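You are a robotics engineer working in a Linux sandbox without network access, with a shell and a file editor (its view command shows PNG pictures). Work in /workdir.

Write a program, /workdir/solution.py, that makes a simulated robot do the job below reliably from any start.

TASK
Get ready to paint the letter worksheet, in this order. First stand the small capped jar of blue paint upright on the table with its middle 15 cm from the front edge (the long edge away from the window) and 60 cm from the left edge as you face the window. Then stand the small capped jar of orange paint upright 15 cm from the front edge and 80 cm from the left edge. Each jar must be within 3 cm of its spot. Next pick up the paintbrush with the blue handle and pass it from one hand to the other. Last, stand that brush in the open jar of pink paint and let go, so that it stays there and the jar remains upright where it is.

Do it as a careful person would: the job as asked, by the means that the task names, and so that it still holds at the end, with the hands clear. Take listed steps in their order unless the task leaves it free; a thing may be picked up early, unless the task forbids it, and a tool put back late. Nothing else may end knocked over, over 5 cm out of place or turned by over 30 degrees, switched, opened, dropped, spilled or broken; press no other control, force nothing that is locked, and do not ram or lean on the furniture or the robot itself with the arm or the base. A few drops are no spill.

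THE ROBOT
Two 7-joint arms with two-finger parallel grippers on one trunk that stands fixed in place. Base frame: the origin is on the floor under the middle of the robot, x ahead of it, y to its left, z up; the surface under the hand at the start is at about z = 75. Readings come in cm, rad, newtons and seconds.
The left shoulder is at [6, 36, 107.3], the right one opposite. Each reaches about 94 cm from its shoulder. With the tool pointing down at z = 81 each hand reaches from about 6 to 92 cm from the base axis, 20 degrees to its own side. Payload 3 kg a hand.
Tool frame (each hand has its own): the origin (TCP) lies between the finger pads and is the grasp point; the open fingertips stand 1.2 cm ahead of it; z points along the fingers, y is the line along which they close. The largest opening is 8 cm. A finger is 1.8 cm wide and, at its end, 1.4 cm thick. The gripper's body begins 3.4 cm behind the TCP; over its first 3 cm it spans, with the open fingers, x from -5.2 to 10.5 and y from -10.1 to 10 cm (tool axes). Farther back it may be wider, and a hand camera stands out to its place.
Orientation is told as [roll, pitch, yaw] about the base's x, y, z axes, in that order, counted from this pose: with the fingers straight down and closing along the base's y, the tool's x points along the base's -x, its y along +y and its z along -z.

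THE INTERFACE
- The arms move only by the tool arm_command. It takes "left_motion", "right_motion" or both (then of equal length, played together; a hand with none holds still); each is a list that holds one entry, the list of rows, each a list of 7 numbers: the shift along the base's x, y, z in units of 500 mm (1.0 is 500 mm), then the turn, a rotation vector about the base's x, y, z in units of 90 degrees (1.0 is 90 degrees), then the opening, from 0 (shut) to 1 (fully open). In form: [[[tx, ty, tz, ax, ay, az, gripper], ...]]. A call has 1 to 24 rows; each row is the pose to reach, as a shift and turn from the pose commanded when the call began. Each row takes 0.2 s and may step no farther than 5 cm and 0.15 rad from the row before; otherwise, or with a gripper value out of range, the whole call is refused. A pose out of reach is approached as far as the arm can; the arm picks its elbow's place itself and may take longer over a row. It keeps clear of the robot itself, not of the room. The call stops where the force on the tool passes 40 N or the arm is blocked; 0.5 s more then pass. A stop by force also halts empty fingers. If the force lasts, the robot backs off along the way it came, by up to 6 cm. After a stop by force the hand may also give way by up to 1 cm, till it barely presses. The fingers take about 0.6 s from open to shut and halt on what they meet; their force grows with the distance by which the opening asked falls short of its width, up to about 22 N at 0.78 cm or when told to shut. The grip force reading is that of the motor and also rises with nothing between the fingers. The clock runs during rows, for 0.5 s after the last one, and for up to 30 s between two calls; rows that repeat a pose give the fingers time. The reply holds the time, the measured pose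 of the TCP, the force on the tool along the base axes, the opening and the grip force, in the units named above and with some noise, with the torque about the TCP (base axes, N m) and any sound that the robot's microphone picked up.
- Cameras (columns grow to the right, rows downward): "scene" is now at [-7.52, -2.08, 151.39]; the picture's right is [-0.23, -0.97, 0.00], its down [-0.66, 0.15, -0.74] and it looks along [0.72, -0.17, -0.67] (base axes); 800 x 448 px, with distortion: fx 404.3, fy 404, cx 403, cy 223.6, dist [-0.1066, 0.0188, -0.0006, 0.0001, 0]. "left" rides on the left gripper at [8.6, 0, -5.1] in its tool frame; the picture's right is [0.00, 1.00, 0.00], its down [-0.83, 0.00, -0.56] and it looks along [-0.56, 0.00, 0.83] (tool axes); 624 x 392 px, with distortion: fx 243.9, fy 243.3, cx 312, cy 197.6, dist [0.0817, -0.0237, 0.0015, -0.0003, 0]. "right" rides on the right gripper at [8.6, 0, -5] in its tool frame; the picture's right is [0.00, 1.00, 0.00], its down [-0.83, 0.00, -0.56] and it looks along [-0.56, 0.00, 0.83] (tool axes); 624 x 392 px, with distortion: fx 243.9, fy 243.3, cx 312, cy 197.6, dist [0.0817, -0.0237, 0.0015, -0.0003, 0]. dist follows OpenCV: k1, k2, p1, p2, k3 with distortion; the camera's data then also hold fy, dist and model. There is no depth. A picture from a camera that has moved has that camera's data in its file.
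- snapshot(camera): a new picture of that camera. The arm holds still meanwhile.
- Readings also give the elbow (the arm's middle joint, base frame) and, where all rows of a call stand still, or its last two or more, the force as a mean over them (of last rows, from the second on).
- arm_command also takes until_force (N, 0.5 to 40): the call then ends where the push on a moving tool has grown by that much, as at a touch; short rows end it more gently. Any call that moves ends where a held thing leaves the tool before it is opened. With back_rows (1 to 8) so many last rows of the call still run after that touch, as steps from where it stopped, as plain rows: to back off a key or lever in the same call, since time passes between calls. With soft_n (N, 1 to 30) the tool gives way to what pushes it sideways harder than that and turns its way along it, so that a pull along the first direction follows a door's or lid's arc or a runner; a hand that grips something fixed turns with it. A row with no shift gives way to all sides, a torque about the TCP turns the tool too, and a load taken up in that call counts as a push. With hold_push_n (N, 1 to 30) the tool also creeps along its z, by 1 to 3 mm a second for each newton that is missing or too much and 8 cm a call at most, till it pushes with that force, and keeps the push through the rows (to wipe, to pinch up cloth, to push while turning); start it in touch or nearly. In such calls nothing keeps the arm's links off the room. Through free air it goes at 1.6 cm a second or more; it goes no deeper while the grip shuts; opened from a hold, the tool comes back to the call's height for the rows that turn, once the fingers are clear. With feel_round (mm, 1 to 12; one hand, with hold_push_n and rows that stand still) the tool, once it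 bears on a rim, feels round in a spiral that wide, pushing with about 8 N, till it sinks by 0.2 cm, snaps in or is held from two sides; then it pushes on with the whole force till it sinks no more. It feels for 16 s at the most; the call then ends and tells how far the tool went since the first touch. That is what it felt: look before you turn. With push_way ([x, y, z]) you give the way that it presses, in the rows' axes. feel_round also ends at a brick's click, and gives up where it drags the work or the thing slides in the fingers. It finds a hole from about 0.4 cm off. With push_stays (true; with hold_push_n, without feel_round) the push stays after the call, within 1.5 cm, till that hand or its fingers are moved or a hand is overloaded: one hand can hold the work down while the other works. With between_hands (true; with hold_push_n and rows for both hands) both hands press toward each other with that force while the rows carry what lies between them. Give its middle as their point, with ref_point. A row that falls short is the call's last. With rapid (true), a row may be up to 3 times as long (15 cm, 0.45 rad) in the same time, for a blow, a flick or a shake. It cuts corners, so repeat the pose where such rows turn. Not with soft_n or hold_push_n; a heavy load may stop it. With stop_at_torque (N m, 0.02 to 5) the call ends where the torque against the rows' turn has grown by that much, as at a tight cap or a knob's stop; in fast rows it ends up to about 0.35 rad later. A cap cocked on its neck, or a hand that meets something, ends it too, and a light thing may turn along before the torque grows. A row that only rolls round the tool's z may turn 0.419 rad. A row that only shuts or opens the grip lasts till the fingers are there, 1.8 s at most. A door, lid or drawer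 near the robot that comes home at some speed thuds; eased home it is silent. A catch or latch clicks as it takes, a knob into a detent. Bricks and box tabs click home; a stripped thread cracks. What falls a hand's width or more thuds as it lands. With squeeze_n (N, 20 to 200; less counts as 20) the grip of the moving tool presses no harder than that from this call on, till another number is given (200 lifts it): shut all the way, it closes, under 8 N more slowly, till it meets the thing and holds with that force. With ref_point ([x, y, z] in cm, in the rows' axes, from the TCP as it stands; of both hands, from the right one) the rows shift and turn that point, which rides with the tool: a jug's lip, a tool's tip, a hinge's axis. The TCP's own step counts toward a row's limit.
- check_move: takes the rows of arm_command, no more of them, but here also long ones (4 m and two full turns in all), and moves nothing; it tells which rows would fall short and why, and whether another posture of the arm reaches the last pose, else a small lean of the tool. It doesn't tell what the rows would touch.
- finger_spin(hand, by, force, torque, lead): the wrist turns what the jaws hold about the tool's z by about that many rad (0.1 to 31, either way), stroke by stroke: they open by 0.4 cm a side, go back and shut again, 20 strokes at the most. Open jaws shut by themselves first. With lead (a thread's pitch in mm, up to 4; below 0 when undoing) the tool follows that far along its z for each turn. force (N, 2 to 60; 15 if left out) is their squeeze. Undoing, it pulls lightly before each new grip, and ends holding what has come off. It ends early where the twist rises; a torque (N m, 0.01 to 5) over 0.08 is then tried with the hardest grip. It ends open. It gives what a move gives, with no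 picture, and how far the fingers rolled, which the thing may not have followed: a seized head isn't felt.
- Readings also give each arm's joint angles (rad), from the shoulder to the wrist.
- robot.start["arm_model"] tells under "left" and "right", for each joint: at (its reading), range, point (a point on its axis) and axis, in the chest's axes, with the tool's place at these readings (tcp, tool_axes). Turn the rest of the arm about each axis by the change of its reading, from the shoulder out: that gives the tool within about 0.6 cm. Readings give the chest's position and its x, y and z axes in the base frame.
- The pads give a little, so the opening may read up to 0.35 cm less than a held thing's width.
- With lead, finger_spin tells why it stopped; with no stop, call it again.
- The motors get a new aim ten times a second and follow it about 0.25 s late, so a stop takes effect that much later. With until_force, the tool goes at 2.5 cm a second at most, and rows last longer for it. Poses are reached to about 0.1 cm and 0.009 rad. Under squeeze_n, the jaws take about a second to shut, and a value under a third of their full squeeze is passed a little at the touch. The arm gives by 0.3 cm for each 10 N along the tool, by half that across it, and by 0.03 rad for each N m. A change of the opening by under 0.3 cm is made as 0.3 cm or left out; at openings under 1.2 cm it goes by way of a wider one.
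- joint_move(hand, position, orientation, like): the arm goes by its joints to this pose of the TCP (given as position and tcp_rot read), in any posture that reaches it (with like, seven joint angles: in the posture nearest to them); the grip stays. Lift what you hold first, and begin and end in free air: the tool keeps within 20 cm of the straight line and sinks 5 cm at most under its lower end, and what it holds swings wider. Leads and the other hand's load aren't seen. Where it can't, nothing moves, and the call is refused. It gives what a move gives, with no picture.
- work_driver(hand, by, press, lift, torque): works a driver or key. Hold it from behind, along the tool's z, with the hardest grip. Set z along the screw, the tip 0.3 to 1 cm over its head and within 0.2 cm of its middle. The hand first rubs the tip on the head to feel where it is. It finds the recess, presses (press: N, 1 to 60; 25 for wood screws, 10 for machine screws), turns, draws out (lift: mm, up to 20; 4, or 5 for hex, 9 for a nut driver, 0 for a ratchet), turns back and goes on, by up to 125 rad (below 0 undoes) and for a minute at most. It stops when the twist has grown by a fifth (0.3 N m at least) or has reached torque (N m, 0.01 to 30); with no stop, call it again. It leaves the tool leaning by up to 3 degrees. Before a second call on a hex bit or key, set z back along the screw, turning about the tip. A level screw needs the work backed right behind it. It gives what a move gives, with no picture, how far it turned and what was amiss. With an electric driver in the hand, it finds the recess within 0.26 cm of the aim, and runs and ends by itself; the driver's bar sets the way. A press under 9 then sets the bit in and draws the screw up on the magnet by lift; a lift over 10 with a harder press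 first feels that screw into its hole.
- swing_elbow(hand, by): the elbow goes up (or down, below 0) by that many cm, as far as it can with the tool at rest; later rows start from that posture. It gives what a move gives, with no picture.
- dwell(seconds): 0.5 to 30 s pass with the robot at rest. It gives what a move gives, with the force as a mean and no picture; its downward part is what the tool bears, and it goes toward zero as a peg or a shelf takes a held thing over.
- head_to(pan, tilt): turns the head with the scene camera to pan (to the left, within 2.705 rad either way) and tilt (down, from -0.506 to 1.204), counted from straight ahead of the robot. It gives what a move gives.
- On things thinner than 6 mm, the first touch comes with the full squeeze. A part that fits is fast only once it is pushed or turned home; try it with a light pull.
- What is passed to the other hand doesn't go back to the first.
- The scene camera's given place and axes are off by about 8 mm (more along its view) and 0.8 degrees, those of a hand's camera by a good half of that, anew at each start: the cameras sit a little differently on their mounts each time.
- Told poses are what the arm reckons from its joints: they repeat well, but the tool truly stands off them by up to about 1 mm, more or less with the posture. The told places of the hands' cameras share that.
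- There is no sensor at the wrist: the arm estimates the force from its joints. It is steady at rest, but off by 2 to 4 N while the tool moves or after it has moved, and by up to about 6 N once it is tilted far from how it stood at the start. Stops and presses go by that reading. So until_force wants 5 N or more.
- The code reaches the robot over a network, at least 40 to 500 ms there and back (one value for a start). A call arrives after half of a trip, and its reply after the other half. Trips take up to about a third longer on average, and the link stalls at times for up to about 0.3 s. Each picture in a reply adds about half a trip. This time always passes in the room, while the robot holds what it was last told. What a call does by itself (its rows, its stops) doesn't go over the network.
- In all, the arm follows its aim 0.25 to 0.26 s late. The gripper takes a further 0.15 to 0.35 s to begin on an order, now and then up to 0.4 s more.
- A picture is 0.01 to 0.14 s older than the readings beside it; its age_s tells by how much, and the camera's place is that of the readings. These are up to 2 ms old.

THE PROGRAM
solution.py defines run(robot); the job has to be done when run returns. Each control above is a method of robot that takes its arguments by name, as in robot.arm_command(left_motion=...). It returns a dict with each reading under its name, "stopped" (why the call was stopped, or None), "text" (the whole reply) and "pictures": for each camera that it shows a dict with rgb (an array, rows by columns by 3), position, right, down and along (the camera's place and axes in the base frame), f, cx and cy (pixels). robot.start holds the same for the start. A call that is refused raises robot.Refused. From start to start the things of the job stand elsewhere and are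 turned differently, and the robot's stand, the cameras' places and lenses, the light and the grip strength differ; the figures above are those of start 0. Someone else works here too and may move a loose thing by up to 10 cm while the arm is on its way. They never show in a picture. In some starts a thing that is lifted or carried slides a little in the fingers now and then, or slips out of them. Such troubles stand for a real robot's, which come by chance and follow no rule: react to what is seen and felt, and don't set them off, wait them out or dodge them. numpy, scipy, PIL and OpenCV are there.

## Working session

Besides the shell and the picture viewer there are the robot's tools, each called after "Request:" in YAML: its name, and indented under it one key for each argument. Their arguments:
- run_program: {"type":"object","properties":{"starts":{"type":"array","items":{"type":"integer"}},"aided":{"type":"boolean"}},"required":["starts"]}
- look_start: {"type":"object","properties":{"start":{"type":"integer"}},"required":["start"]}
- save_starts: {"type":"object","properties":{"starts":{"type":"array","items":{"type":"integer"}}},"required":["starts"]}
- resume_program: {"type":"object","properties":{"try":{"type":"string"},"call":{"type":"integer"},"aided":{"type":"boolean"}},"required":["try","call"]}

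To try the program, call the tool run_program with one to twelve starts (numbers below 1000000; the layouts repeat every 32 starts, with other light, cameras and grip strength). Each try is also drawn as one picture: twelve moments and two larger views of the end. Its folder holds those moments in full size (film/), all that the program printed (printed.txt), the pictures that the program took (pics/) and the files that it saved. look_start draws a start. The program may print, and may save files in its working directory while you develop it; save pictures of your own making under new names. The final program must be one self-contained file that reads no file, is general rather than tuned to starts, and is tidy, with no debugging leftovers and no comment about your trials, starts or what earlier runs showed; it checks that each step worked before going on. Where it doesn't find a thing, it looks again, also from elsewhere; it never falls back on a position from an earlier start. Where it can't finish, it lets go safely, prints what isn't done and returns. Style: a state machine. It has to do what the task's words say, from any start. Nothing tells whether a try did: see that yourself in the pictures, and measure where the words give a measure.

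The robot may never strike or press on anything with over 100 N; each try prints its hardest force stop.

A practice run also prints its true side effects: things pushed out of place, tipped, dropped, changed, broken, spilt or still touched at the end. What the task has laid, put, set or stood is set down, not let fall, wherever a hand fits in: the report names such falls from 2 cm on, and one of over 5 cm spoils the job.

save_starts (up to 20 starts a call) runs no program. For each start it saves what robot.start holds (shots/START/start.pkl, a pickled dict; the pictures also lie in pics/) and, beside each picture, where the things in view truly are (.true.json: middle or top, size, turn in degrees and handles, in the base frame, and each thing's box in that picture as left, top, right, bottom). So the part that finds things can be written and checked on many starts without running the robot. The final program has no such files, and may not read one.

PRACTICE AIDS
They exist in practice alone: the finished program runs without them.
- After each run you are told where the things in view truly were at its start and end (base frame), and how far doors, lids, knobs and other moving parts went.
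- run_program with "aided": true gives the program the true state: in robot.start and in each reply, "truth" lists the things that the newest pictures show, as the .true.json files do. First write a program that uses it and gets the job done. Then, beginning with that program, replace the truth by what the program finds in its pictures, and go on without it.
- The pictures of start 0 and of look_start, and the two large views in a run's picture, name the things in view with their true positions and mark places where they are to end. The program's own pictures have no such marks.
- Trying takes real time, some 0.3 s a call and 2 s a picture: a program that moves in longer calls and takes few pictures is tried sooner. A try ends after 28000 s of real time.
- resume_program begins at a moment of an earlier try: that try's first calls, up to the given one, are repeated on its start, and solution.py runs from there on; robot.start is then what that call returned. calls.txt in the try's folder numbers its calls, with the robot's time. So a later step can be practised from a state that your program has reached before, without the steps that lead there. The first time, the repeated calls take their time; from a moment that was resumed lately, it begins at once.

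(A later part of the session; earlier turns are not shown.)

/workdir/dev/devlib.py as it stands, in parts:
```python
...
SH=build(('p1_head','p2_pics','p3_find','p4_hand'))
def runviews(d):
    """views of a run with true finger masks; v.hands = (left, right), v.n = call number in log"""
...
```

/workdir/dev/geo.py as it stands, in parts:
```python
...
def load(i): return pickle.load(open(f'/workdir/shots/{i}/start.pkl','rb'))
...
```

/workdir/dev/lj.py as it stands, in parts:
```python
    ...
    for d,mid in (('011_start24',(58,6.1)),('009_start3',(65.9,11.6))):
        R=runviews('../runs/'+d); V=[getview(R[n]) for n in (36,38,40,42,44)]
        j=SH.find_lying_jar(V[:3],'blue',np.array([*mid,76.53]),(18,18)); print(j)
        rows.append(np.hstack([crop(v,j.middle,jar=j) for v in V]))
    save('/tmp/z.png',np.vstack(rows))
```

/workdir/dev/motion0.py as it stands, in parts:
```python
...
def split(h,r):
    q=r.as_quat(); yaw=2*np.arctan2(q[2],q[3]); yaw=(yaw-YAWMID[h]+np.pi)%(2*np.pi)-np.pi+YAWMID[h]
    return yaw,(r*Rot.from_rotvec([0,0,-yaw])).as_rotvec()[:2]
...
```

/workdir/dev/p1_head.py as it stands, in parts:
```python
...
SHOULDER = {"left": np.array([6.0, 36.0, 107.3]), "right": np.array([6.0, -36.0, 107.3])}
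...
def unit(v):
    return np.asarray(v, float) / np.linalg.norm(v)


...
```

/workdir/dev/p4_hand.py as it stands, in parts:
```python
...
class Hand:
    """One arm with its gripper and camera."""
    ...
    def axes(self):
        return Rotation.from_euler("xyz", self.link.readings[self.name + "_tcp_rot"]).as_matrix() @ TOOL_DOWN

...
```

```bash
cd /workdir/runs; /workdir/dev/lg 012_start7 104 24; echo ....;  /workdir/dev/lg 012_start7 150 62
```

```text
104 left t 264.1 [67.26  5.69 81.95] gap 3.2  q [ 2.81 -1.13 -2.1   1.58 -1.07  1.1   0.53] 
105 left t 266.2 [61.43  3.52 82.38] gap 3.2  q [ 2.86 -1.62 -1.58  1.34 -1.4   1.86  0.63] None ['left hand out of reach, row 8 (row 8: joint 1 at its end (1 is at the shoulder); short by 0
106 left t 267.1 [61.42  3.51 82.38] gap 3.2  q [ 2.86 -1.6  -1.61  1.34 -1.38  1.85  0.62] None ['left hand out of reach, row 1 (row 1: joint 1 at its end (1 is at the shoulder); short by 0
>> recover
107 left t 268.1 [61.36  3.52 81.87] gap 3.2  q [ 2.86 -1.61 -1.61  1.34 -1.38  1.84  0.62] 
>> set_down_jar
108 left t 271.8 [44.25 -3.2  81.91] gap 3.2  q [ 2.8  -1.48 -1.72  1.82 -1.19  1.61  0.99] 
109 left t 274.8 [44.24 -3.18 79.19] gap 3.2  q [ 2.82 -1.48 -1.78  1.81 -1.21  1.56  0.98] 
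110 left t 279.3 [44.22 -3.16 77.95] gap 3.2  q [ 2.82 -1.49 -1.8   1.81 -1.22  1.54  0.97] TOUCH 20
111 left t 280.7 [44.22 -3.16 77.95] gap 4.6  q [ 2.82 -1.49 -1.8   1.81 -1.22  1.54  0.97] 
112 left t 282.2 [44.18 -3.18 81.95] gap 4.6  q [ 2.81 -1.44 -1.74  1.83 -1.16  1.58  0.98] 
>> find_jar
113 left t 283.6 [44.25 -3.13 87.98] gap 4.6  q [ 2.79 -1.39 -1.65  1.83 -1.09  1.66  1.  ] 
114 left t 285.8 [42.23 -3.42 88.07] gap 8.01  q [ 2.64 -1.27 -1.65  2.16 -1.36  1.34  1.72] 
116 left t 290.7 [42.58 -0.86 87.96] gap 8.01  q [ 2.56 -1.36 -1.61  2.21 -1.42  1.42  0.1 ] 
Jar(middle=array([42.71, -2.88, 76.87]), axis=array([0., 0., 1.]))
>> find_brush
118 left t 294.8 [ 40.05  47.98 102.03] gap 8.01  q [ 1.02 -1.42 -1.12  2.61 -1.1   1.66  0.55] 
119 right t 297.6 [ 44.54 -18.64  87.96] gap 8.01  q [ 0.66  0.   -0.23  2.66 -0.    0.48  0.94] 
121 right t 301.9 [ 42.3  -23.76  88.03] gap 8.01  q [ 0.62 -0.1  -0.31  2.78 -0.07  0.46 -0.68] 
123 right t 306.5 [ 45.13 -22.97  88.05] gap 8.01  q [ 0.69 -0.03 -0.37  2.69 -0.03  0.48 -2.31] 
Brush(tip=array([ 36.45, -27.25,  75.31]), way=array([0.79, 0.61, 0.  ]))
>> pick_brush
>> choose_grasp
....
150 left t 363.7 [65.1   8.19 88.03] gap 7.96  q [ 2.63 -1.07 -1.93  1.72 -1.09  1.18 -0.13] 
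152 left t 368.5 [67.02  5.46 88.02] gap 7.96  q [ 2.7  -1.23 -1.84  1.58 -1.22  1.32 -1.74] 
Brush(tip=array([61.55, -2.36, 75.12]), way=array([0.35, 0.91, 0.23]))
>> pick_brush
>> choose_grasp
154 left t 375.6 [66.71  7.63 88.05] gap 1.4  q [ 2.6  -1.14 -1.93  1.67 -0.93  1.09  0.08] 
155 left t 380.5 [66.38  9.69 88.03] gap 1.4  q [ 2.59 -0.97 -2.1   1.76 -0.45  0.87  1.75] 
[66.38  9.72 78.94] 1.2 [-0.42  0.16] 1.4 -0.09 room 0.78
156 left t 382.1 [66.42  9.75 86.01] gap 1.4  q [ 2.6  -1.   -2.13  1.75 -0.47  0.85  1.75] 
158 left t 386.8 [66.32  9.77 80.13] gap 1.4  q [ 2.65 -1.09 -2.21  1.73 -0.52  0.78  1.74] 
159 left t 390.4 [66.36  9.72 79.01] gap 1.4  q [ 2.66 -1.1  -2.22  1.72 -0.53  0.76  1.73] 
160 left t 391.8 [66.36  9.72 79.01] gap 0.31  q [ 2.66 -1.1  -2.22  1.72 -0.53  0.76  1.73] 
161 left t 393.3 [66.36  9.7  83.32] gap 0.31  q [ 2.62 -1.04 -2.16  1.74 -0.5   0.81  1.74] 
162 left t 394.5 [66.34  9.7  87.96] gap 0.31  q [ 2.58 -0.97 -2.1   1.76 -0.46  0.87  1.76] 
>> find_pink_jar
163 left t 397.7 [69.16 12.01 91.58] gap 0.31  q [ 2.6  -0.96 -2.04  1.64 -0.69  1.06  1.14] 
164 left t 400.8 [71.88 14.32 95.27] gap 0.31  q [ 2.64 -0.95 -2.    1.52 -0.89  1.25  0.46] 
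166 left t 404.5 [43.38 11.09 95.14] gap 0.31  q [ 2.03 -0.7  -1.43  2.47 -0.87  1.01  0.63] 
168 left t 407.8 [66.18 15.65 95.16] gap 0.31  q [ 2.47 -0.83 -1.92  1.8  -0.86  1.15  0.5 ] 
170 left t 409.7 [72.07 14.52 95.21] gap 0.31  q [ 2.65 -0.94 -2.02  1.52 -0.88  1.24  0.45] 
172 left t 412.2 [68.76  0.06 95.18] gap 0.31  q [ 2.86 -1.39 -1.58  1.33 -1.4   1.61  0.54] None ['left hand out of reach, row 8 (row 8: joint 1 at its end (1 is at the shoulder); short by 
173 left t 413.0 [68.81  0.11 95.24] gap 0.31  q [ 2.86 -1.39 -1.58  1.33 -1.4   1.61  0.54] None ['left hand out of reach, row 1 (row 1: joint 1 at its end (1 is at the shoulder); short by 
!! find_pink_jar the left hand fell short of its pose
>> recover
174 left t 414.0 [68.8   0.1  95.24] gap 0.31  q [ 2.86 -1.39 -1.58  1.33 -1.4   1.61  0.54] 
>> find_pink_jar
175 left t 415.9 [71.8  14.29 95.13] gap 0.31  q [ 2.55 -1.38 -1.56  1.5  -1.38  1.59  0.59] 
177 left t 419.6 [43.38 11.11 95.24] gap 0.31  q [ 2.16 -1.39 -1.39  2.42 -1.32  1.56  0.87] 
179 left t 422.8 [66.1  15.61 95.13] gap 0.31  q [ 2.39 -1.36 -1.53  1.76 -1.36  1.57  0.68] 
181 left t 424.7 [72.05 14.51 95.2 ] gap 0.31  q [ 2.56 -1.37 -1.57  1.48 -1.38  1.6   0.58] 
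183 left t 427.2 [68.88  0.11 95.24] gap 0.31  q [ 2.86 -1.38 -1.59  1.32 -1.38  1.6   0.54] None ['left hand out of reach, row 8 (row 8: joint 1 at its end (1 is at the shoulder); short by 
184 left t 428.0 [68.77 -0.01 95.22] gap 0.31  q [ 2.86 -1.38 -1.59  1.33 -1.38  1.6   0.53] None ['left hand out of reach, row 1 (row 1: joint 1 at its end (1 is at the shoulder); short by 
!! find_pink_jar the left hand fell short of its pose
>> recover
185 left t 428.9 [68.78  0.   95.23] gap 0.31  q [ 2.86 -1.38 -1.59  1.33 -1.38  1.6   0.53] 
>> find_pink_jar
186 left t 430.9 [71.88 14.35 95.2 ] gap 0.31  q [ 2.55 -1.37 -1.57  1.49 -1.36  1.58  0.58] 
188 left t 434.6 [43.36 11.15 95.18] gap 0.31  q [ 2.16 -1.39 -1.39  2.42 -1.31  1.55  0.87] 
190 left t 437.8 [66.16 15.61 95.21] gap 0.31  q [ 2.38 -1.36 -1.53  1.76 -1.36  1.56  0.67] 
192 left t 439.8 [72.04 14.52 95.17] gap 0.31  q [ 2.56 -1.37 -1.57  1.48 -1.37  1.59  0.58] 
194 left t 442.2 [68.88  0.14 95.21] gap 0.31  q [ 2.86 -1.38 -1.59  1.33 -1.39  1.6   0.54] None ['left hand out of reach, row 8 (row 8: joint 1 at its end (1 is at the shoulder); short by 
195 left t 443.0 [68.81  0.21 95.21] gap 0.31  q [ 2.85 -1.38 -1.59  1.34 -1.38  1.6   0.54] None ['left hand out of reach, row 1 (row 1: joint 1 at its end (1 is at the shoulder); short by 
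!! find_pink_jar the left hand fell short of its pose
>> recover
196 left t 444.0 [68.8  0.2 95.2] gap 0.31  q [ 2.85 -1.38 -1.59  1.34 -1.38  1.6   0.54] 
>> find_pink_jar
197 left t 446.0 [71.87 14.23 95.19] gap 0.34  q [ 2.55 -1.39 -1.55  1.49 -1.39  1.6   0.58] 
199 left t 449.7 [43.37 11.18 95.2 ] gap 0.34  q [ 2.16 -1.41 -1.38  2.42 -1.32  1.57  0.87] 
201 left t 453.0 [66.07 15.61 95.14] gap 0.34  q [ 2.39 -1.38 -1.52  1.76 -1.37  1.58  0.68] 
203 left t 456.2 [66.34 -1.87 95.27] gap 0.34  q [ 2.86 -1.38 -1.58  1.4  -1.38  1.6   0.57] None ['left hand out of reach, row 9 (row 9: joint 1 at its end (1 is at the shoulder); short by 
204 left t 456.9 [66.34 -1.83 95.25] gap 0.34  q [ 2.86 -1.38 -1.58  1.4  -1.38  1.6   0.57] None ['left hand out of reach, row 1 (row 1: joint 1 at its end (1 is at the shoulder); short by 
!! find_pink_jar the left hand fell short of its pose
>> recover
205 left t 457.9 [66.34 -1.83 95.25] gap 0.34  q [ 2.86 -1.38 -1.58  1.4  -1.38  1.6   0.57] 
>> find_pink_jar
206 left t 460.3 [71.88 14.29 95.21] gap 0.34  q [ 2.56 -1.36 -1.57  1.49 -1.37  1.58  0.58] 
208 left t 464.0 [43.36 11.18 95.16] gap 0.34  q [ 2.16 -1.37 -1.39  2.42 -1.3   1.54  0.86] 
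210 left t 467.3 [66.13 15.66 95.18] gap 0.34  q [ 2.38 -1.35 -1.54  1.76 -1.35  1.56  0.68] 
212 left t 470.4 [66.27 -1.88 95.19] gap 0.34  q [ 2.86 -1.36 -1.6   1.4  -1.36  1.58  0.56] None ['left hand out of reach, row 9 (row 9: joint 1 at its end (1 is at the shoulder); short by 
213 left t 471.3 [66.34 -1.86 95.16] gap 0.34  q [ 2.86 -1.36 -1.6   1.39 -1.36  1.58  0.56] None ['left hand out of reach, row 1 (row 1: joint 1 at its end (1 is at the shoulder); short by 
!! find_pink_jar the left hand fell short of its pose
>> recover
```

```bash
cd /workdir/dev; cat > sh2.py <<'E'
from devlib import *
ims=[]
for a in sys.argv[1:]:
    d,ns=a.split(':'); R=runviews('../runs/'+d)
    for n in ns.split(','):
        n=min(k for k in R if k>=int(n))
        im=cv2.imread(R[n][0]); cv2.putText(im,f'{d[4:]} {n}',(5,22),0,.7,(0,255,255),2); ims.append(im)
while len(ims)%3: ims.append(ims[0]*0)
cv2.imwrite('/tmp/z.png',np.vstack([np.hstack(ims[i:i+3]) for i in range(0,len(ims),3)]))
E
for r in 1 2 8; do echo $r; grep -n -A3 '>> find_pink_jar' ../runs/012_start$r/log.txt | cut -c1-90 | sed -n 5,16p; done; python3 sh2.py 012_start7:149,165,167,169,171,176
```

```text
1
--
312:>> find_pink_jar
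313-234 left t 584.5 [75.01 14.98 93.36] gap 0.24 F [0.3, -0.9, -0.4] q [ 0.49  0.69 -0.26
314-235 snapshot {'camera': 'left'}
315-236 left t 586.3 [78.81 15.22 93.38] gap 0.24 F [0.2, -0.5, -1.1] q [ 0.44  0.83 -0.25
--
340:>> find_pink_jar
341-259 left t 627.6 [75.03 15.1  93.41] gap 0.27 F [0.1, -1.5, -0.3] q [ 0.53  0.7  -0.3 
342-260 snapshot {'camera': 'left'}
343-261 left t 629.5 [78.83 15.1  93.43] gap 0.27 F [0.5, 0.0, -0.9] q [ 0.47  0.84 -0.29 
--
368:>> find_pink_jar
2
--
303:>> find_pink_jar
304-225 left t 642.3 [77.14  9.43 93.31] gap 0.23 F [-0.7, 0.9, -0.4] q [ 0.75  0.93 -0.64
305-226 snapshot {'camera': 'left'}
306-227 left t 646.6 [43.3  11.12 93.54] gap 0.23 F [-0.5, 1.0, -1.8] q [ 1.41 -0.11 -0.83
--
361:>> find_pink_jar
362-268 left t 742.0 [77.    9.44 93.4 ] gap 0.23 F [0.2, 1.9, 1.8] q [ 0.73  0.91 -0.59  
363-269 snapshot {'camera': 'left'}
364-270 left t 746.2 [43.4  11.09 93.4 ] gap 0.23 F [0.0, 3.0, 1.1] q [ 1.32 -0.09 -0.74  
--
385:>> find_pink_jar
8
--
322:>> find_pink_jar
323-239 left t 711.9 [68.09 19.31 87.97] gap 0.28 F [-0.6, -2.0, 0.4] q [ 0.02  0.54  0.26
324-240 snapshot {'camera': 'left'}
325-241 left t 716.2 [43.3  11.08 88.03] gap 0.28 F [1.1, 0.6, -2.1] q [ 0.11  0.07  0.47 
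--
346:>> find_pink_jar
347-260 left t 758.8 [68.18 19.31 88.  ] gap 0.28 F [-0.2, -1.3, 1.3] q [ 0.01  0.54  0.27
348-261 snapshot {'camera': 'left'}
349-262 left t 763.7 [43.39 11.06 88.08] gap 0.28 F [2.0, 1.6, 0.0] q [ 0.1   0.07  0.48  
--
370:>> find_pink_jar
```

View /tmp/z.png

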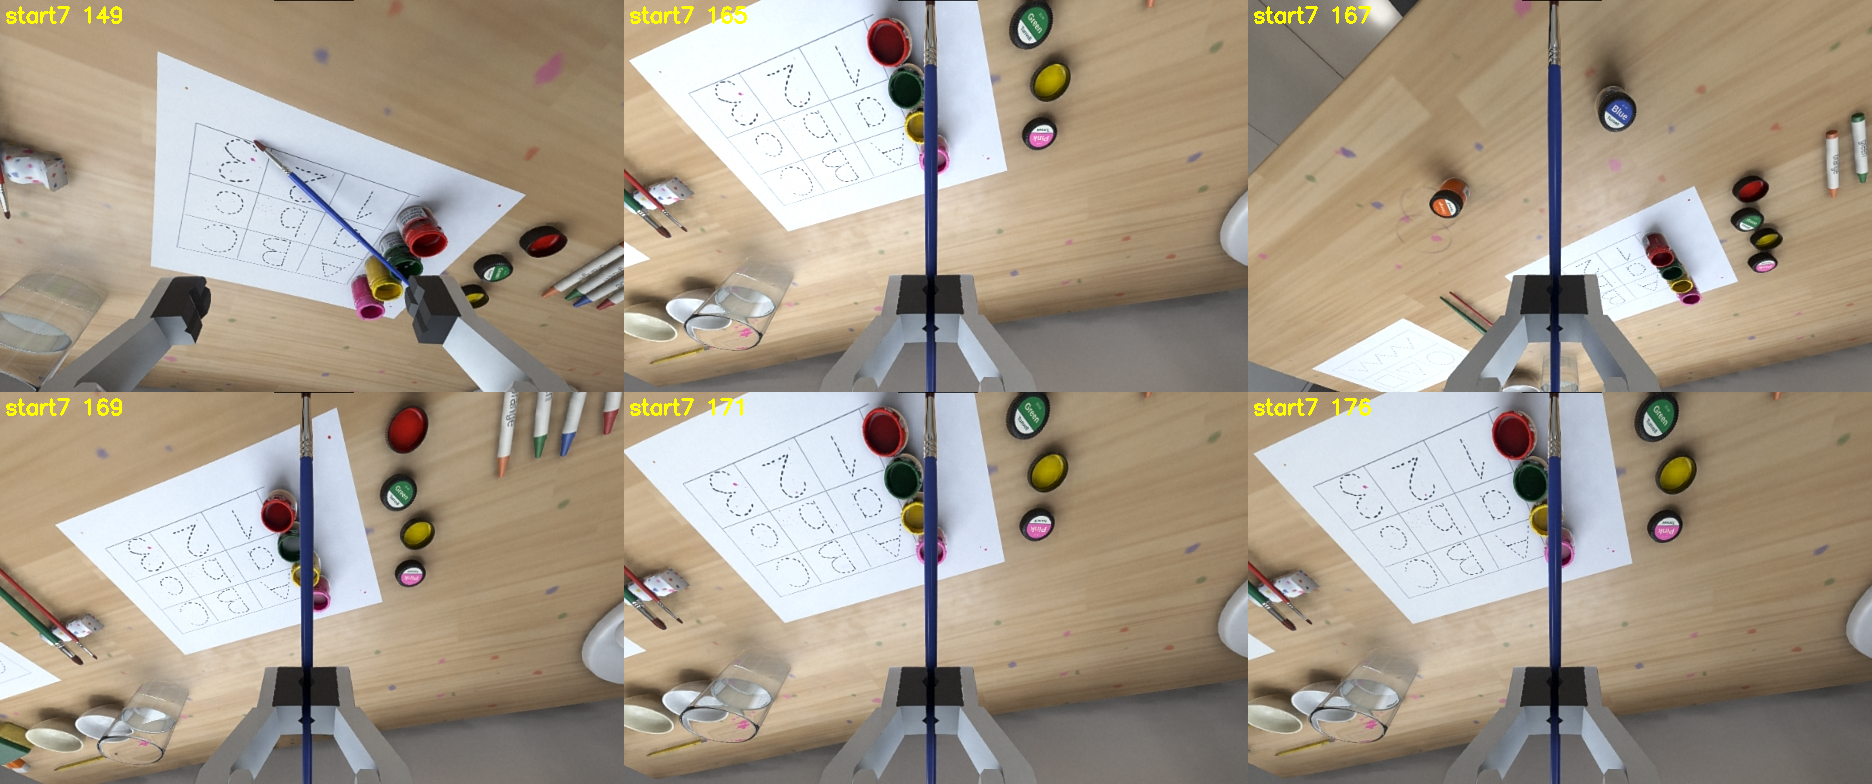

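```bash
cd /workdir/dev; ./lg 012_start8 352 60; python3 sh2.py 012_start8:356,362,365,369,373,378
```

```text
352 left t 963.1 [ 66.42 -10.76  87.95] gap 0.28  q [ 0.4   0.96  0.41  1.15 -0.38  1.11  0.17] 
354 left t 968.1 [69.49 20.61 88.05] gap 0.28  q [-0.26  0.63  0.55  1.79 -0.42  0.84 -0.77] 
356 left t 973.0 [45.02 12.   88.  ] gap 0.28  q [-0.33  0.14  0.85  2.53 -0.2   0.53 -0.9 ] 
358 left t 977.0 [67.53 16.94 87.97] gap 0.28  q [-0.21  0.61  0.56  1.83 -0.44  0.83 -0.75] 
360 left t 979.7 [69.63 20.56 88.06] gap 0.28  q [-0.24  0.63  0.54  1.78 -0.42  0.84 -0.77] 
>> aim_brush
362 left t 985.5 [59.   14.04 83.89] gap 0.28  q [-0.45  0.58  0.77  2.28  0.12  0.24 -0.17] 
363 left t 989.9 [60.41  8.2  90.79] gap 0.28  q [-0.75  0.81  1.19  2.24  0.66  0.17  0.26] 
364 left t 994.3 [70.37 15.96 96.9 ] gap 0.28  q [-0.88  0.96  1.14  1.93  0.94  0.65  0.92] 
365 right t 999.0 [55.61  4.34 97.89] gap 8.0  q [ 0.56  0.25  0.19  2.26  0.48 -0.03 -0.53] 
>> measure_held
Brush(tip=array([-13.95,  -0.  ,   1.04]), way=array([1., 0., 0.]))
>> check_mouth
>> insert_brush
368 left t 1002.0 [70.17 16.56 93.91] gap 0.28  q [-0.87  1.01  1.11  1.92  0.93  0.65  0.87] 
369 left t 1007.8 [70.1  17.28 90.17] gap 0.28  q [-0.86  1.08  1.07  1.9   0.9   0.64  0.83] 
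370 left t 1011.8 [69.96 17.49 89.14] gap 0.3  q [-0.85  1.09  1.06  1.9   0.9   0.64  0.82] TOUCH 15
>> measure_held
Brush(tip=array([-13.76,   0.  ,   0.85]), way=array([1.  , 0.  , 0.02]))
>> check_mouth
>> release_brush
373 left t 1015.2 [70.15 16.45 89.08] gap 0.3  q [-0.8   1.04  1.04  1.9   0.88  0.59  0.86] 
374 left t 1017.0 [70.16 16.46 89.09] gap 3.0  q [-0.8   1.04  1.04  1.9   0.88  0.59  0.86] 
375 left t 1019.1 [68.82 23.09 90.98] gap 3.0  q [-0.94  0.95  1.03  1.97  0.86  0.71  0.87] 
>> check_brush
>> check_all
377 left t 1021.8 [68.84 23.02 98.97] gap 3.0  q [-1.02  0.8   1.14  2.    0.9   0.76  0.98] 
378 right t 1026.4 [ 42.02 -46.02 101.96] gap 8.0  q [-0.19 -0.48 -0.09  2.69 -0.05  0.92 -0.24] 
379 left t 1030.3 [53.12 18.03 98.  ] gap 7.97  q [-1.52  0.33  1.79  2.52  0.6   0.47  0.3 ] 
380 left t 1034.3 [37.38 12.92 96.99] gap 7.97  q [-1.87  0.4   2.48  2.7  -0.35  0.8   0.26] 
382 left t 1036.5 [37.37 12.93 97.  ] gap 7.97  q [-1.87  0.4   2.48  2.7  -0.35  0.8   0.26] 
>> finish
384 left t 1040.6 [ 39.93  48.11 102.03] gap 7.97  q [-2.52  0.84  2.22  2.68 -0.7   1.16  0.21] 
```

View /tmp/z.png

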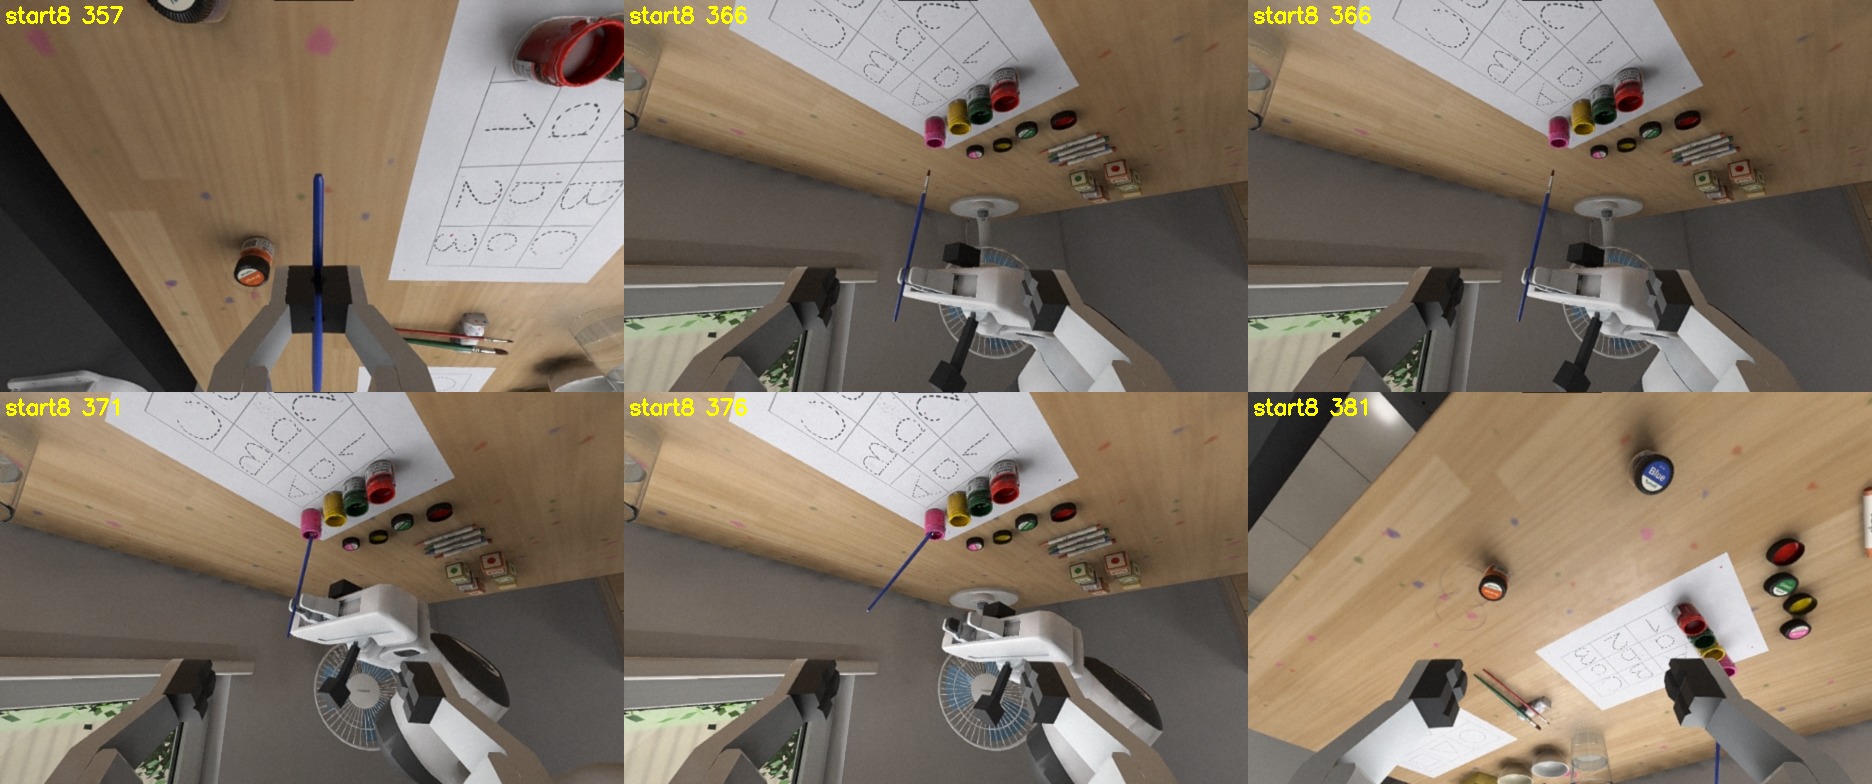

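```bash
cd /workdir/dev; ./lg 012_start2 186 88 | cut -c1-150; ./lg 012_start2 56 30 | cut -c1-150
```

```text
186 right t 547.9 [ 43.39 -28.08  97.54] gap 7.96  q [-0.34 -0.4   0.31  2.81  1.24  0.94 -2.2 ] 
>> measure_held
Brush(tip=array([-0.02, -0.  , 16.12]), way=array([-0.,  0., -1.]))
188 right t 551.8 [ 41.99 -45.95 102.04] gap 7.96  q [-0.89 -0.58  0.61  2.68  0.39  0.98 -0.58] 
189 left t 553.6 [60.4  -4.31 97.16] gap 0.35  q [ 0.97  0.51 -0.52  1.74  0.94  1.05 -0.34] 
190 left t 554.9 [60.39 -4.31 97.15] gap 1.83  q [ 0.97  0.51 -0.52  1.74  0.94  1.05 -0.34] 
>> recover
>> find_brush
191 left t 557.3 [58.42 -4.87 87.99] gap 8.0  q [ 1.3   0.74 -0.74  1.72  0.61  0.93  0.56] 
193 left t 561.6 [60.8   1.23 88.11] gap 8.0  q [ 1.02  0.6  -0.5   1.81  0.38  0.82 -0.95] 
195 left t 566.2 [63.26 -0.33 87.97] gap 8.0  q [ 0.74  0.63 -0.21  1.69  0.16  0.84 -2.41] 
Brush(tip=array([58.84, -9.  , 75.36]), way=array([0.29, 0.96, 0.  ]))
>> pick_brush
>> choose_grasp
197 left t 573.3 [62.66  0.73 88.13] gap 2.18  q [ 0.96  0.64 -0.5   1.75  0.58  0.86 -0.65] 
198 left t 578.4 [62.1   1.83 88.08] gap 2.18  q [ 1.11  0.69 -0.72  1.78  0.93  0.97  1.19] 
[62.15  1.85 76.47] 1.27 [-0.29  0.09] 2.2 0.29 room 0.77
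199 left t 581.0 [62.2   1.91 83.56] gap 2.18  q [ 1.08  0.78 -0.68  1.76  1.    0.93  1.13] 
201 left t 585.7 [62.16  1.81 77.75] gap 2.18  q [ 1.02  0.88 -0.6   1.72  1.07  0.86  1.08] 
202 left t 590.1 [62.17  1.85 76.54] gap 2.18  q [ 1.03  0.91 -0.6   1.71  1.1   0.86  1.07] TOUCH 19
203 left t 591.4 [62.17  1.85 76.54] gap 0.31  q [ 1.03  0.91 -0.6   1.71  1.1   0.86  1.07] 
204 left t 593.0 [62.13  1.88 80.84] gap 0.31  q [ 1.05  0.82 -0.64  1.75  1.03  0.9   1.11] 
205 left t 594.5 [62.08  1.93 88.06] gap 0.31  q [ 1.12  0.7  -0.73  1.78  0.94  0.97  1.18] 
>> find_pink_jar
206 left t 597.7 [69.65  5.56 89.31] gap 0.31  q [ 0.94  0.8  -0.68  1.53  0.73  1.04  0.48] 
207 left t 600.8 [77.22  9.38 90.48] gap 0.31  q [ 0.71  0.95 -0.57  1.17  0.5   1.16 -0.22] 
209 left t 604.1 [49.75 10.77 90.49] gap 0.0  q [ 1.32  0.19 -0.79  2.38  0.22  0.63 -0.18] stopped in row 13 (left hand): the held thing left the too
!! find_pink_jar the left hand lost the brush
>> recover
210 swing_elbow {'hand': 'left', 'by': 30} [1.323, 0.195, -0.787, 2.375, 0.227, 0.635, -0.182] [-0.906, -0.581, 0.628, 2.676, 0.4, 0.988, -0.593] t: 6
left_position: [49.75, 10.78, 90.49]
left_tcp_rot: [0.003, -0.004, -0.543]
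left_wrist_force: [-1.3, 0.5, -0.3]
left_wrist_torque: [0.27, -0.1
>> find_brush
211 left t 607.5 [47.89 10.03 88.11] gap 7.96  q [ 1.47  0.26 -0.88  2.41  0.36  0.59  0.68] 
213 left t 611.8 [52.89 15.68 87.98] gap 7.96  q [ 1.06  0.26 -0.64  2.35  0.27  0.6  -0.92] 
215 left t 616.3 [55.65 14.75 88.1 ] gap 7.96  q [ 0.77  0.29 -0.36  2.25  0.18  0.62 -2.45] 
Brush(tip=array([46.57, 18.57, 75.36]), way=array([ 0.84, -0.54,  0.  ]))
>> pick_brush
>> choose_grasp
217 left t 623.6 [58.84 10.64 88.05] gap 2.18  q [ 1.02  0.73 -0.68  1.65  0.35  1.37 -0.36] 
[58.82 10.68 76.53] -0.57 [0.24 0.38] 2.2 0.07 room 0.77
218 left t 626.2 [58.84 10.69 83.47] gap 2.18  q [ 0.99  0.8  -0.64  1.65  0.38  1.3  -0.36] 
220 left t 630.7 [58.83 10.72 77.93] gap 2.18  q [ 0.97  0.91 -0.61  1.62  0.43  1.23 -0.38] 
221 left t 635.3 [58.86 10.68 76.51] gap 2.18  q [ 0.96  0.93 -0.59  1.61  0.44  1.22 -0.38] TOUCH 20
222 left t 636.6 [58.86 10.68 76.5 ] gap 0.23  q [ 0.96  0.93 -0.59  1.61  0.44  1.22 -0.38] 
223 left t 638.2 [58.85 10.68 80.82] gap 0.23  q [ 0.97  0.85 -0.61  1.64  0.4   1.27 -0.36] 
224 left t 639.8 [58.83 10.68 88.14] gap 0.23  q [ 1.02  0.73 -0.68  1.64  0.35  1.38 -0.35] 
>> find_pink_jar
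225 left t 642.3 [77.14  9.43 93.31] gap 0.23  q [ 0.75  0.93 -0.64  1.16  0.54  1.21 -0.23] 
227 left t 646.6 [43.3  11.12 93.54] gap 0.23  q [ 1.41 -0.11 -0.83  2.55 -0.13  0.67  0.09] 
229 left t 649.8 [66.1  15.6  93.51] gap 0.23  q [ 1.04  0.56 -0.8   1.85  0.49  0.94 -0.3 ] 
231 left t 652.1 [75.16 10.73 93.44] gap 0.23  q [ 0.81  0.85 -0.67  1.32  0.54  1.16 -0.26] 
233 left t 655.9 [ 66.37 -10.81  93.48] gap 0.23  q [ 1.01  0.93 -0.58  1.13  0.5   1.21 -0.21] 
235 left t 659.4 [77.14  9.42 93.47] gap 0.23  q [ 0.75  0.94 -0.64  1.15  0.54  1.22 -0.22] 
237 left t 663.4 [78.5  10.67 93.48] gap 0.23  q [ 0.62  0.93 -0.49  1.09  0.41  1.22 -1.19] 
239 left t 666.5 [51.5  11.69 93.47] gap 0.0  q [ 1.1   0.12 -0.61  2.33  0.11  0.7  -1.13] stopped in row 12 (left hand): the held thing left the too
!! find_pink_jar the left hand lost the brush
>> recover
>> find_brush
240 left t 671.2 [49.68 10.91 88.11] gap 8.0  q [ 1.31  0.26 -0.76  2.38  0.33  0.59  0.69] 
242 left t 675.3 [54.81 18.3  88.  ] gap 8.0  q [ 0.9   0.26 -0.54  2.33  0.25  0.59 -0.89] 
244 left t 679.9 [57.62 17.35 88.05] gap 8.0  q [ 0.63  0.31 -0.28  2.22  0.14  0.63 -2.42] 
Brush(tip=array([55.27, 25.08, 75.36]), way=array([ 0.07, -1.  ,  0.  ]))
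>> pick_brush
>> choose_grasp
246 left t 685.2 [56.21 10.57 88.09] gap 2.18  q [ 1.12  0.52 -0.59  1.96 -0.1   1.   -0.89] 
[56.23 10.55 76.53] -1.5 [0.45 0.03] 2.2 0.07 room 0.77
247 left t 687.8 [56.24 10.49 83.48] gap 2.18  q [ 1.08  0.61 -0.55  1.96 -0.07  0.92 -0.89] 
249 left t 692.3 [56.21 10.61 77.87] gap 2.18  q [ 1.05  0.73 -0.52  1.94 -0.02  0.83 -0.89] 
250 left t 697.2 [56.24 10.54 76.47] gap 2.18  q [ 1.04  0.76 -0.5   1.93 -0.01  0.81 -0.89] TOUCH 21
251 left t 698.6 [56.24 10.53 76.47] gap 0.23  q [ 1.04  0.76 -0.5   1.93 -0.01  0.81 -0.89] 
252 left t 700.1 [56.22 10.51 80.79] gap 0.23  q [ 1.06  0.66 -0.52  1.95 -0.05  0.88 -0.88] 
253 left t 701.7 [56.15 10.57 88.07] gap 0.0  q [ 1.12  0.52 -0.59  1.96 -0.1   1.   -0.89] stopped in row 5 (left hand): the held thing left the tool
!! pick_brush the left hand lost the brush
>> recover
>> find_brush
254 left t 706.6 [54.35  9.73 88.1 ] gap 8.0  q [ 1.29  0.43 -0.79  2.2   0.48  0.7   0.59] 
256 left t 711.0 [55.42 13.5  88.02] gap 8.0  q [ 0.96  0.33 -0.53  2.24  0.28  0.63 -0.91] 
258 left t 715.6 [58.08 12.34 88.08] gap 8.0  q [ 0.7   0.36 -0.27  2.14  0.15  0.66 -2.43] 
Brush(tip=array([56.  , 20.24, 75.36]), way=array([ 0.03, -1.  ,  0.  ]))
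>> pick_brush
>> choose_grasp
260 left t 721.0 [56.47  5.73 87.97] gap 2.22  q [ 1.14  0.6  -0.57  1.84 -0.05  1.06 -0.9 ] 
[56.46  5.68 76.53] -1.54 [0.45 0.01] 2.2 0.07 room 0.77
261 left t 723.3 [56.46  5.67 83.58] gap 2.22  q [ 1.13  0.68 -0.55  1.84 -0.01  0.99 -0.9 ] 
263 left t 728.0 [56.42  5.64 77.85] gap 2.22  q [ 1.09  0.79 -0.5   1.82  0.01  0.9  -0.88] 
56 left t 166.9 [49.27 11.78 76.84] gap 3.9  q [ 0.07  0.51  0.36  2.35 -0.53  0.35 -2.76] TOUCH 24
57 left t 168.3 [49.27 11.78 76.84] gap 5.3  q [ 0.07  0.51  0.36  2.35 -0.53  0.35 -2.76] 
58 left t 169.8 [49.26 11.79 80.81] gap 5.3  q [-0.    0.4   0.46  2.39 -0.44  0.42 -2.82] 
>> find_jar
59 left t 171.4 [49.28 11.77 88.11] gap 5.3  q [-0.12  0.21  0.61  2.41 -0.23  0.56 -2.98] 
60 left t 176.3 [48.35 11.42 88.1 ] gap 8.0  q [ 0.14  0.17  0.38  2.44 -0.12  0.55 -1.03] 
61 left t 181.3 [47.51 11.07 88.08] gap 8.0  q [ 0.36  0.15  0.18  2.45 -0.05  0.55  0.96] 
63 left t 185.9 [48.61 13.41 88.02] gap 8.0  q [ 0.17  0.15  0.31  2.46 -0.09  0.54 -0.66] 
65 left t 190.5 [51.3  12.37 88.06] gap 8.0  q [-0.02  0.24  0.48  2.36 -0.2   0.59 -2.19] 
Jar(middle=array([49.45, 11.67, 76.59]), axis=array([-0.52, -0.86,  0.  ]))
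>> pick_lying_jar
>> choose_grasp
67 left t 195.2 [49.24 11.29 88.1 ] gap 4.6  q [ 0.46  0.3   0.27  2.27 -1.    1.05 -0.66] 
[49.2  11.24 76.89] 4.17 [ 0.64 -0.39] 4.6 0.0 room 0.76
68 left t 198.8 [49.18 11.25 80.85] gap 4.6  q [ 0.48  0.47  0.24  2.22 -1.1   1.   -0.53] 
69 left t 203.3 [49.24 11.25 76.87] gap 4.6  q [ 0.5   0.58  0.21  2.18 -1.16  0.97 -0.47] 
70 left t 204.7 [49.24 11.25 76.87] gap 3.12  q [ 0.5   0.58  0.21  2.18 -1.16  0.97 -0.47] 
71 left t 206.0 [49.19 11.27 81.08] gap 0.0  q [ 0.48  0.47  0.24  2.22 -1.1   0.99 -0.54] stopped in row 5 (left hand): the held thing left the tool;
!! pick_lying_jar the left hand lost the blue jar
>> recover
72 left t 207.3 [49.19 11.29 88.08] gap 0.0  q [ 0.46  0.3   0.27  2.27 -0.99  1.05 -0.67] 
>> find_jar
73 left t 210.7 [48.3  10.85 88.07] gap 7.96  q [ 0.39  0.2   0.22  2.37 -0.66  0.72  0.27] 
74 left t 214.1 [47.35 10.5  88.02] gap 7.96  q [ 0.34  0.15  0.21  2.45 -0.06  0.54  0.98] 
76 left t 218.7 [47.59 12.38 88.06] gap 7.96  q [ 0.16  0.14  0.35  2.47 -0.1   0.54 -0.66] 
78 left t 223.3 [50.25 11.12 88.06] gap 7.96  q [-0.02  0.23  0.52  2.37 -0.2   0.58 -2.18] 
Jar(middle=array([48.29, 10.52, 76.59]), axis=array([-0.58, -0.81,  0.  ]))
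>> pick_lying_jar
>> choose_grasp
80 left t 228.0 [47.93 10.04 88.06] gap 4.56  q [ 0.45  0.28  0.31  2.3  -1.03  1.03 -0.67] 
```

```bash
cd /workdir/dev; cat > t4.py <<'E'
from devlib import *
S=SH
for d in ('011_start23','011_start29','011_start30','012_start7'):
    st=pickle.load(open(f'../runs/{d}/state.pkl','rb'))
    for name in ('left','right'):
        out=[]
        for n,r in st['snap'].items():
            l=types.SimpleNamespace(readings=r); h=S.Hand(l,name)
            w=h.place-S.WRIST*h.axes[:,2]
            side=S.unit(np.cross(S.UP,w-S.SHOULDER[name]))
            out.append(int(round((np.array(r[name+'_elbow'])-S.SHOULDER[name])@side)))
        print(d,name,out[:50])
E
python3 t4.py; grep -h -B3 -A0 'left t.*\[ *40\.\|left t.*\[ *39.9' ../runs/011_start2[39]/log.txt | grep 'left t.* 4[78]\.' | cut -c1-140; grep -h 'right t.* -4[56]\.' ../runs/011_start2[39]/log.txt | cut -c1-140
```

```text
011_start23 left [2, 0, 0, -2, -1, 12, 12, 12, 12, -2, 0, -1, 0, 1, -3, 0, -2, -1, 0, 6, 6, 6, -1, -2, -3, -4, -3, -3, -5, -5, -3, 2, 2]
011_start23 right [-5, -5, -5, -5, -5, 0, 1, 4, 2, -13, -13, -13, -13, -13, -13, -13, -13, -13, -13, -6, -4, 4, -8, -8, -13, -13, 10, 10, 10, 10, 10, -12, -12]
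011_start29 left [2, 0, 0, -2, -1, 11, 11, 11, 11, -3, 0, -1, 0, 0, -4, 0, -1, -1, 1, 6, 6, 6, -1, -2, -2, -4, -5, -5, -5, -5, -4, 1, 1]
011_start29 right [-4, -4, -4, -4, -4, 0, 0, 4, 2, -13, -13, -13, -13, -13, -13, -13, -13, -13, -13, 5, 7, 4, 1, 1, -7, 1, -1, -1, -1, -1, -1, 1, 1]
011_start30 left [1, 0, 1, -2, -1, 10, 10, 10, 10, -3, 0, -1, 0, 0, -3, 0, -2, -1, 1, 5, 5, 5, -1, -1, -2, -4, -4, -4, -4, -4, -3, 2, 2]
011_start30 right [-4, -4, -4, -4, -4, 0, 0, 3, 2, -12, -12, -12, -12, -12, -12, -12, -12, -12, -12, 3, 5, 4, 2, 2, -7, 1, -2, -2, -2, -2, -2, 1, 1]
012_start7 left [2, 0, 0, -2, -1, 11, 11, 11, 11, -3, 0, -2, -10, -11, -6, -3, -5, -2, 6, 18, 25, 23, 17, 25, 16, 18, 17, 28, 29, 32, 32, 32, 32, 28, 26, 26, 10, 15, 19, 19, 16, 15, 20, 17, 15, 19, 31, 23, 19, 19]
012_start7 right [-3, -3, -3, -3, -3, 0, 0, 2, 1, -11, -11, -11, -11, -11, -11, -11, -11, -11, -11, -11, -11, -11, -11, -11, -11, -11, -11, -11, -11, 0, -1, 0, 1, 1, 1, -8, 0, 0, 0, 0, 0, 0, 0, 0, 0, 0, 0, 0, 0, 0]
13 left t 28.1 [ 40.02  48.04 102.02] gap 7.99 F [-0.2, -1.8, -0.9] q [ 0.28 -0.63 -0.62  2.71 -0.42  1.01 -0.01] None []
63 left t 159.1 [ 39.97  47.95 101.97] gap 7.99 F [-0.4, -1.8, -1.5] q [ 0.03 -0.56 -0.37  2.72 -0.24  0.95 -0.15] None []
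111 left t 259.3 [ 39.94  47.91 101.96] gap 7.94 F [-0.7, -1.5, -0.8] q [ 0.32 -0.64 -0.65  2.71 -0.44  1.02  0.02] None []
13 left t 29.3 [ 40.02  48.   101.95] gap 8.0 F [-1.0, -1.9, -0.3] q [ 0.27 -0.62 -0.61  2.71 -0.41  1.   -0.02] None []
63 left t 164.8 [ 40.05  48.03 101.97] gap 8.0 F [-0.9, -1.3, -0.5] q [ 0.   -0.55 -0.34  2.72 -0.22  0.95 -0.17] None []
111 left t 270.6 [ 39.94  48.07 101.99] gap 7.97 F [-0.9, -1.2, 0.2] q [ 0.36 -0.66 -0.69  2.7  -0.48  1.03  0.04] None []
1 right t 3.0 [ 41.96 -46.04 102.  ] gap 7.99 F [0.5, 2.2, 0.0] q [ 0.03 -0.5  -0.3   2.69 -0.18  0.94 -0.13] None []
22 right t 63.2 [ 42.03 -46.01 101.93] gap 7.99 F [-0.2, 1.9, -1.0] q [ 0.48 -0.62 -0.74  2.66 -0.48  1.02  0.11] None []
89 right t 220.7 [ 42.01 -45.96 102.01] gap 7.99 F [0.7, 1.5, 0.7] q [ 0.44 -0.61 -0.7   2.67 -0.46  1.01  0.09] None []
106 right t 252.2 [ 41.99 -46.03 102.04] gap 7.99 F [0.1, 1.0, 0.6] q [ 0.41 -0.6  -0.67  2.67 -0.43  1.    0.07] None []
1 right t 3.0 [ 41.97 -45.97 102.03] gap 8.0 F [1.3, 1.4, 0.5] q [ 0.01 -0.5  -0.28  2.69 -0.16  0.93 -0.14] None []
22 right t 64.8 [ 41.96 -46.07 102.04] gap 8.0 F [0.6, 2.3, -0.5] q [ 0.45 -0.62 -0.71  2.67 -0.47  1.01  0.1 ] None []
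89 right t 229.4 [ 42.03 -45.99 101.98] gap 8.0 F [-0.5, 0.5, 0.6] q [-0.32 -0.48  0.05  2.69  0.02  0.92 -0.29] None []
106 right t 262.8 [ 41.98 -46.02 101.94] gap 8.0 F [0.5, 2.1, 0.3] q [-0.33 -0.48  0.05  2.69  0.03  0.92 -0.3 ] None []
```

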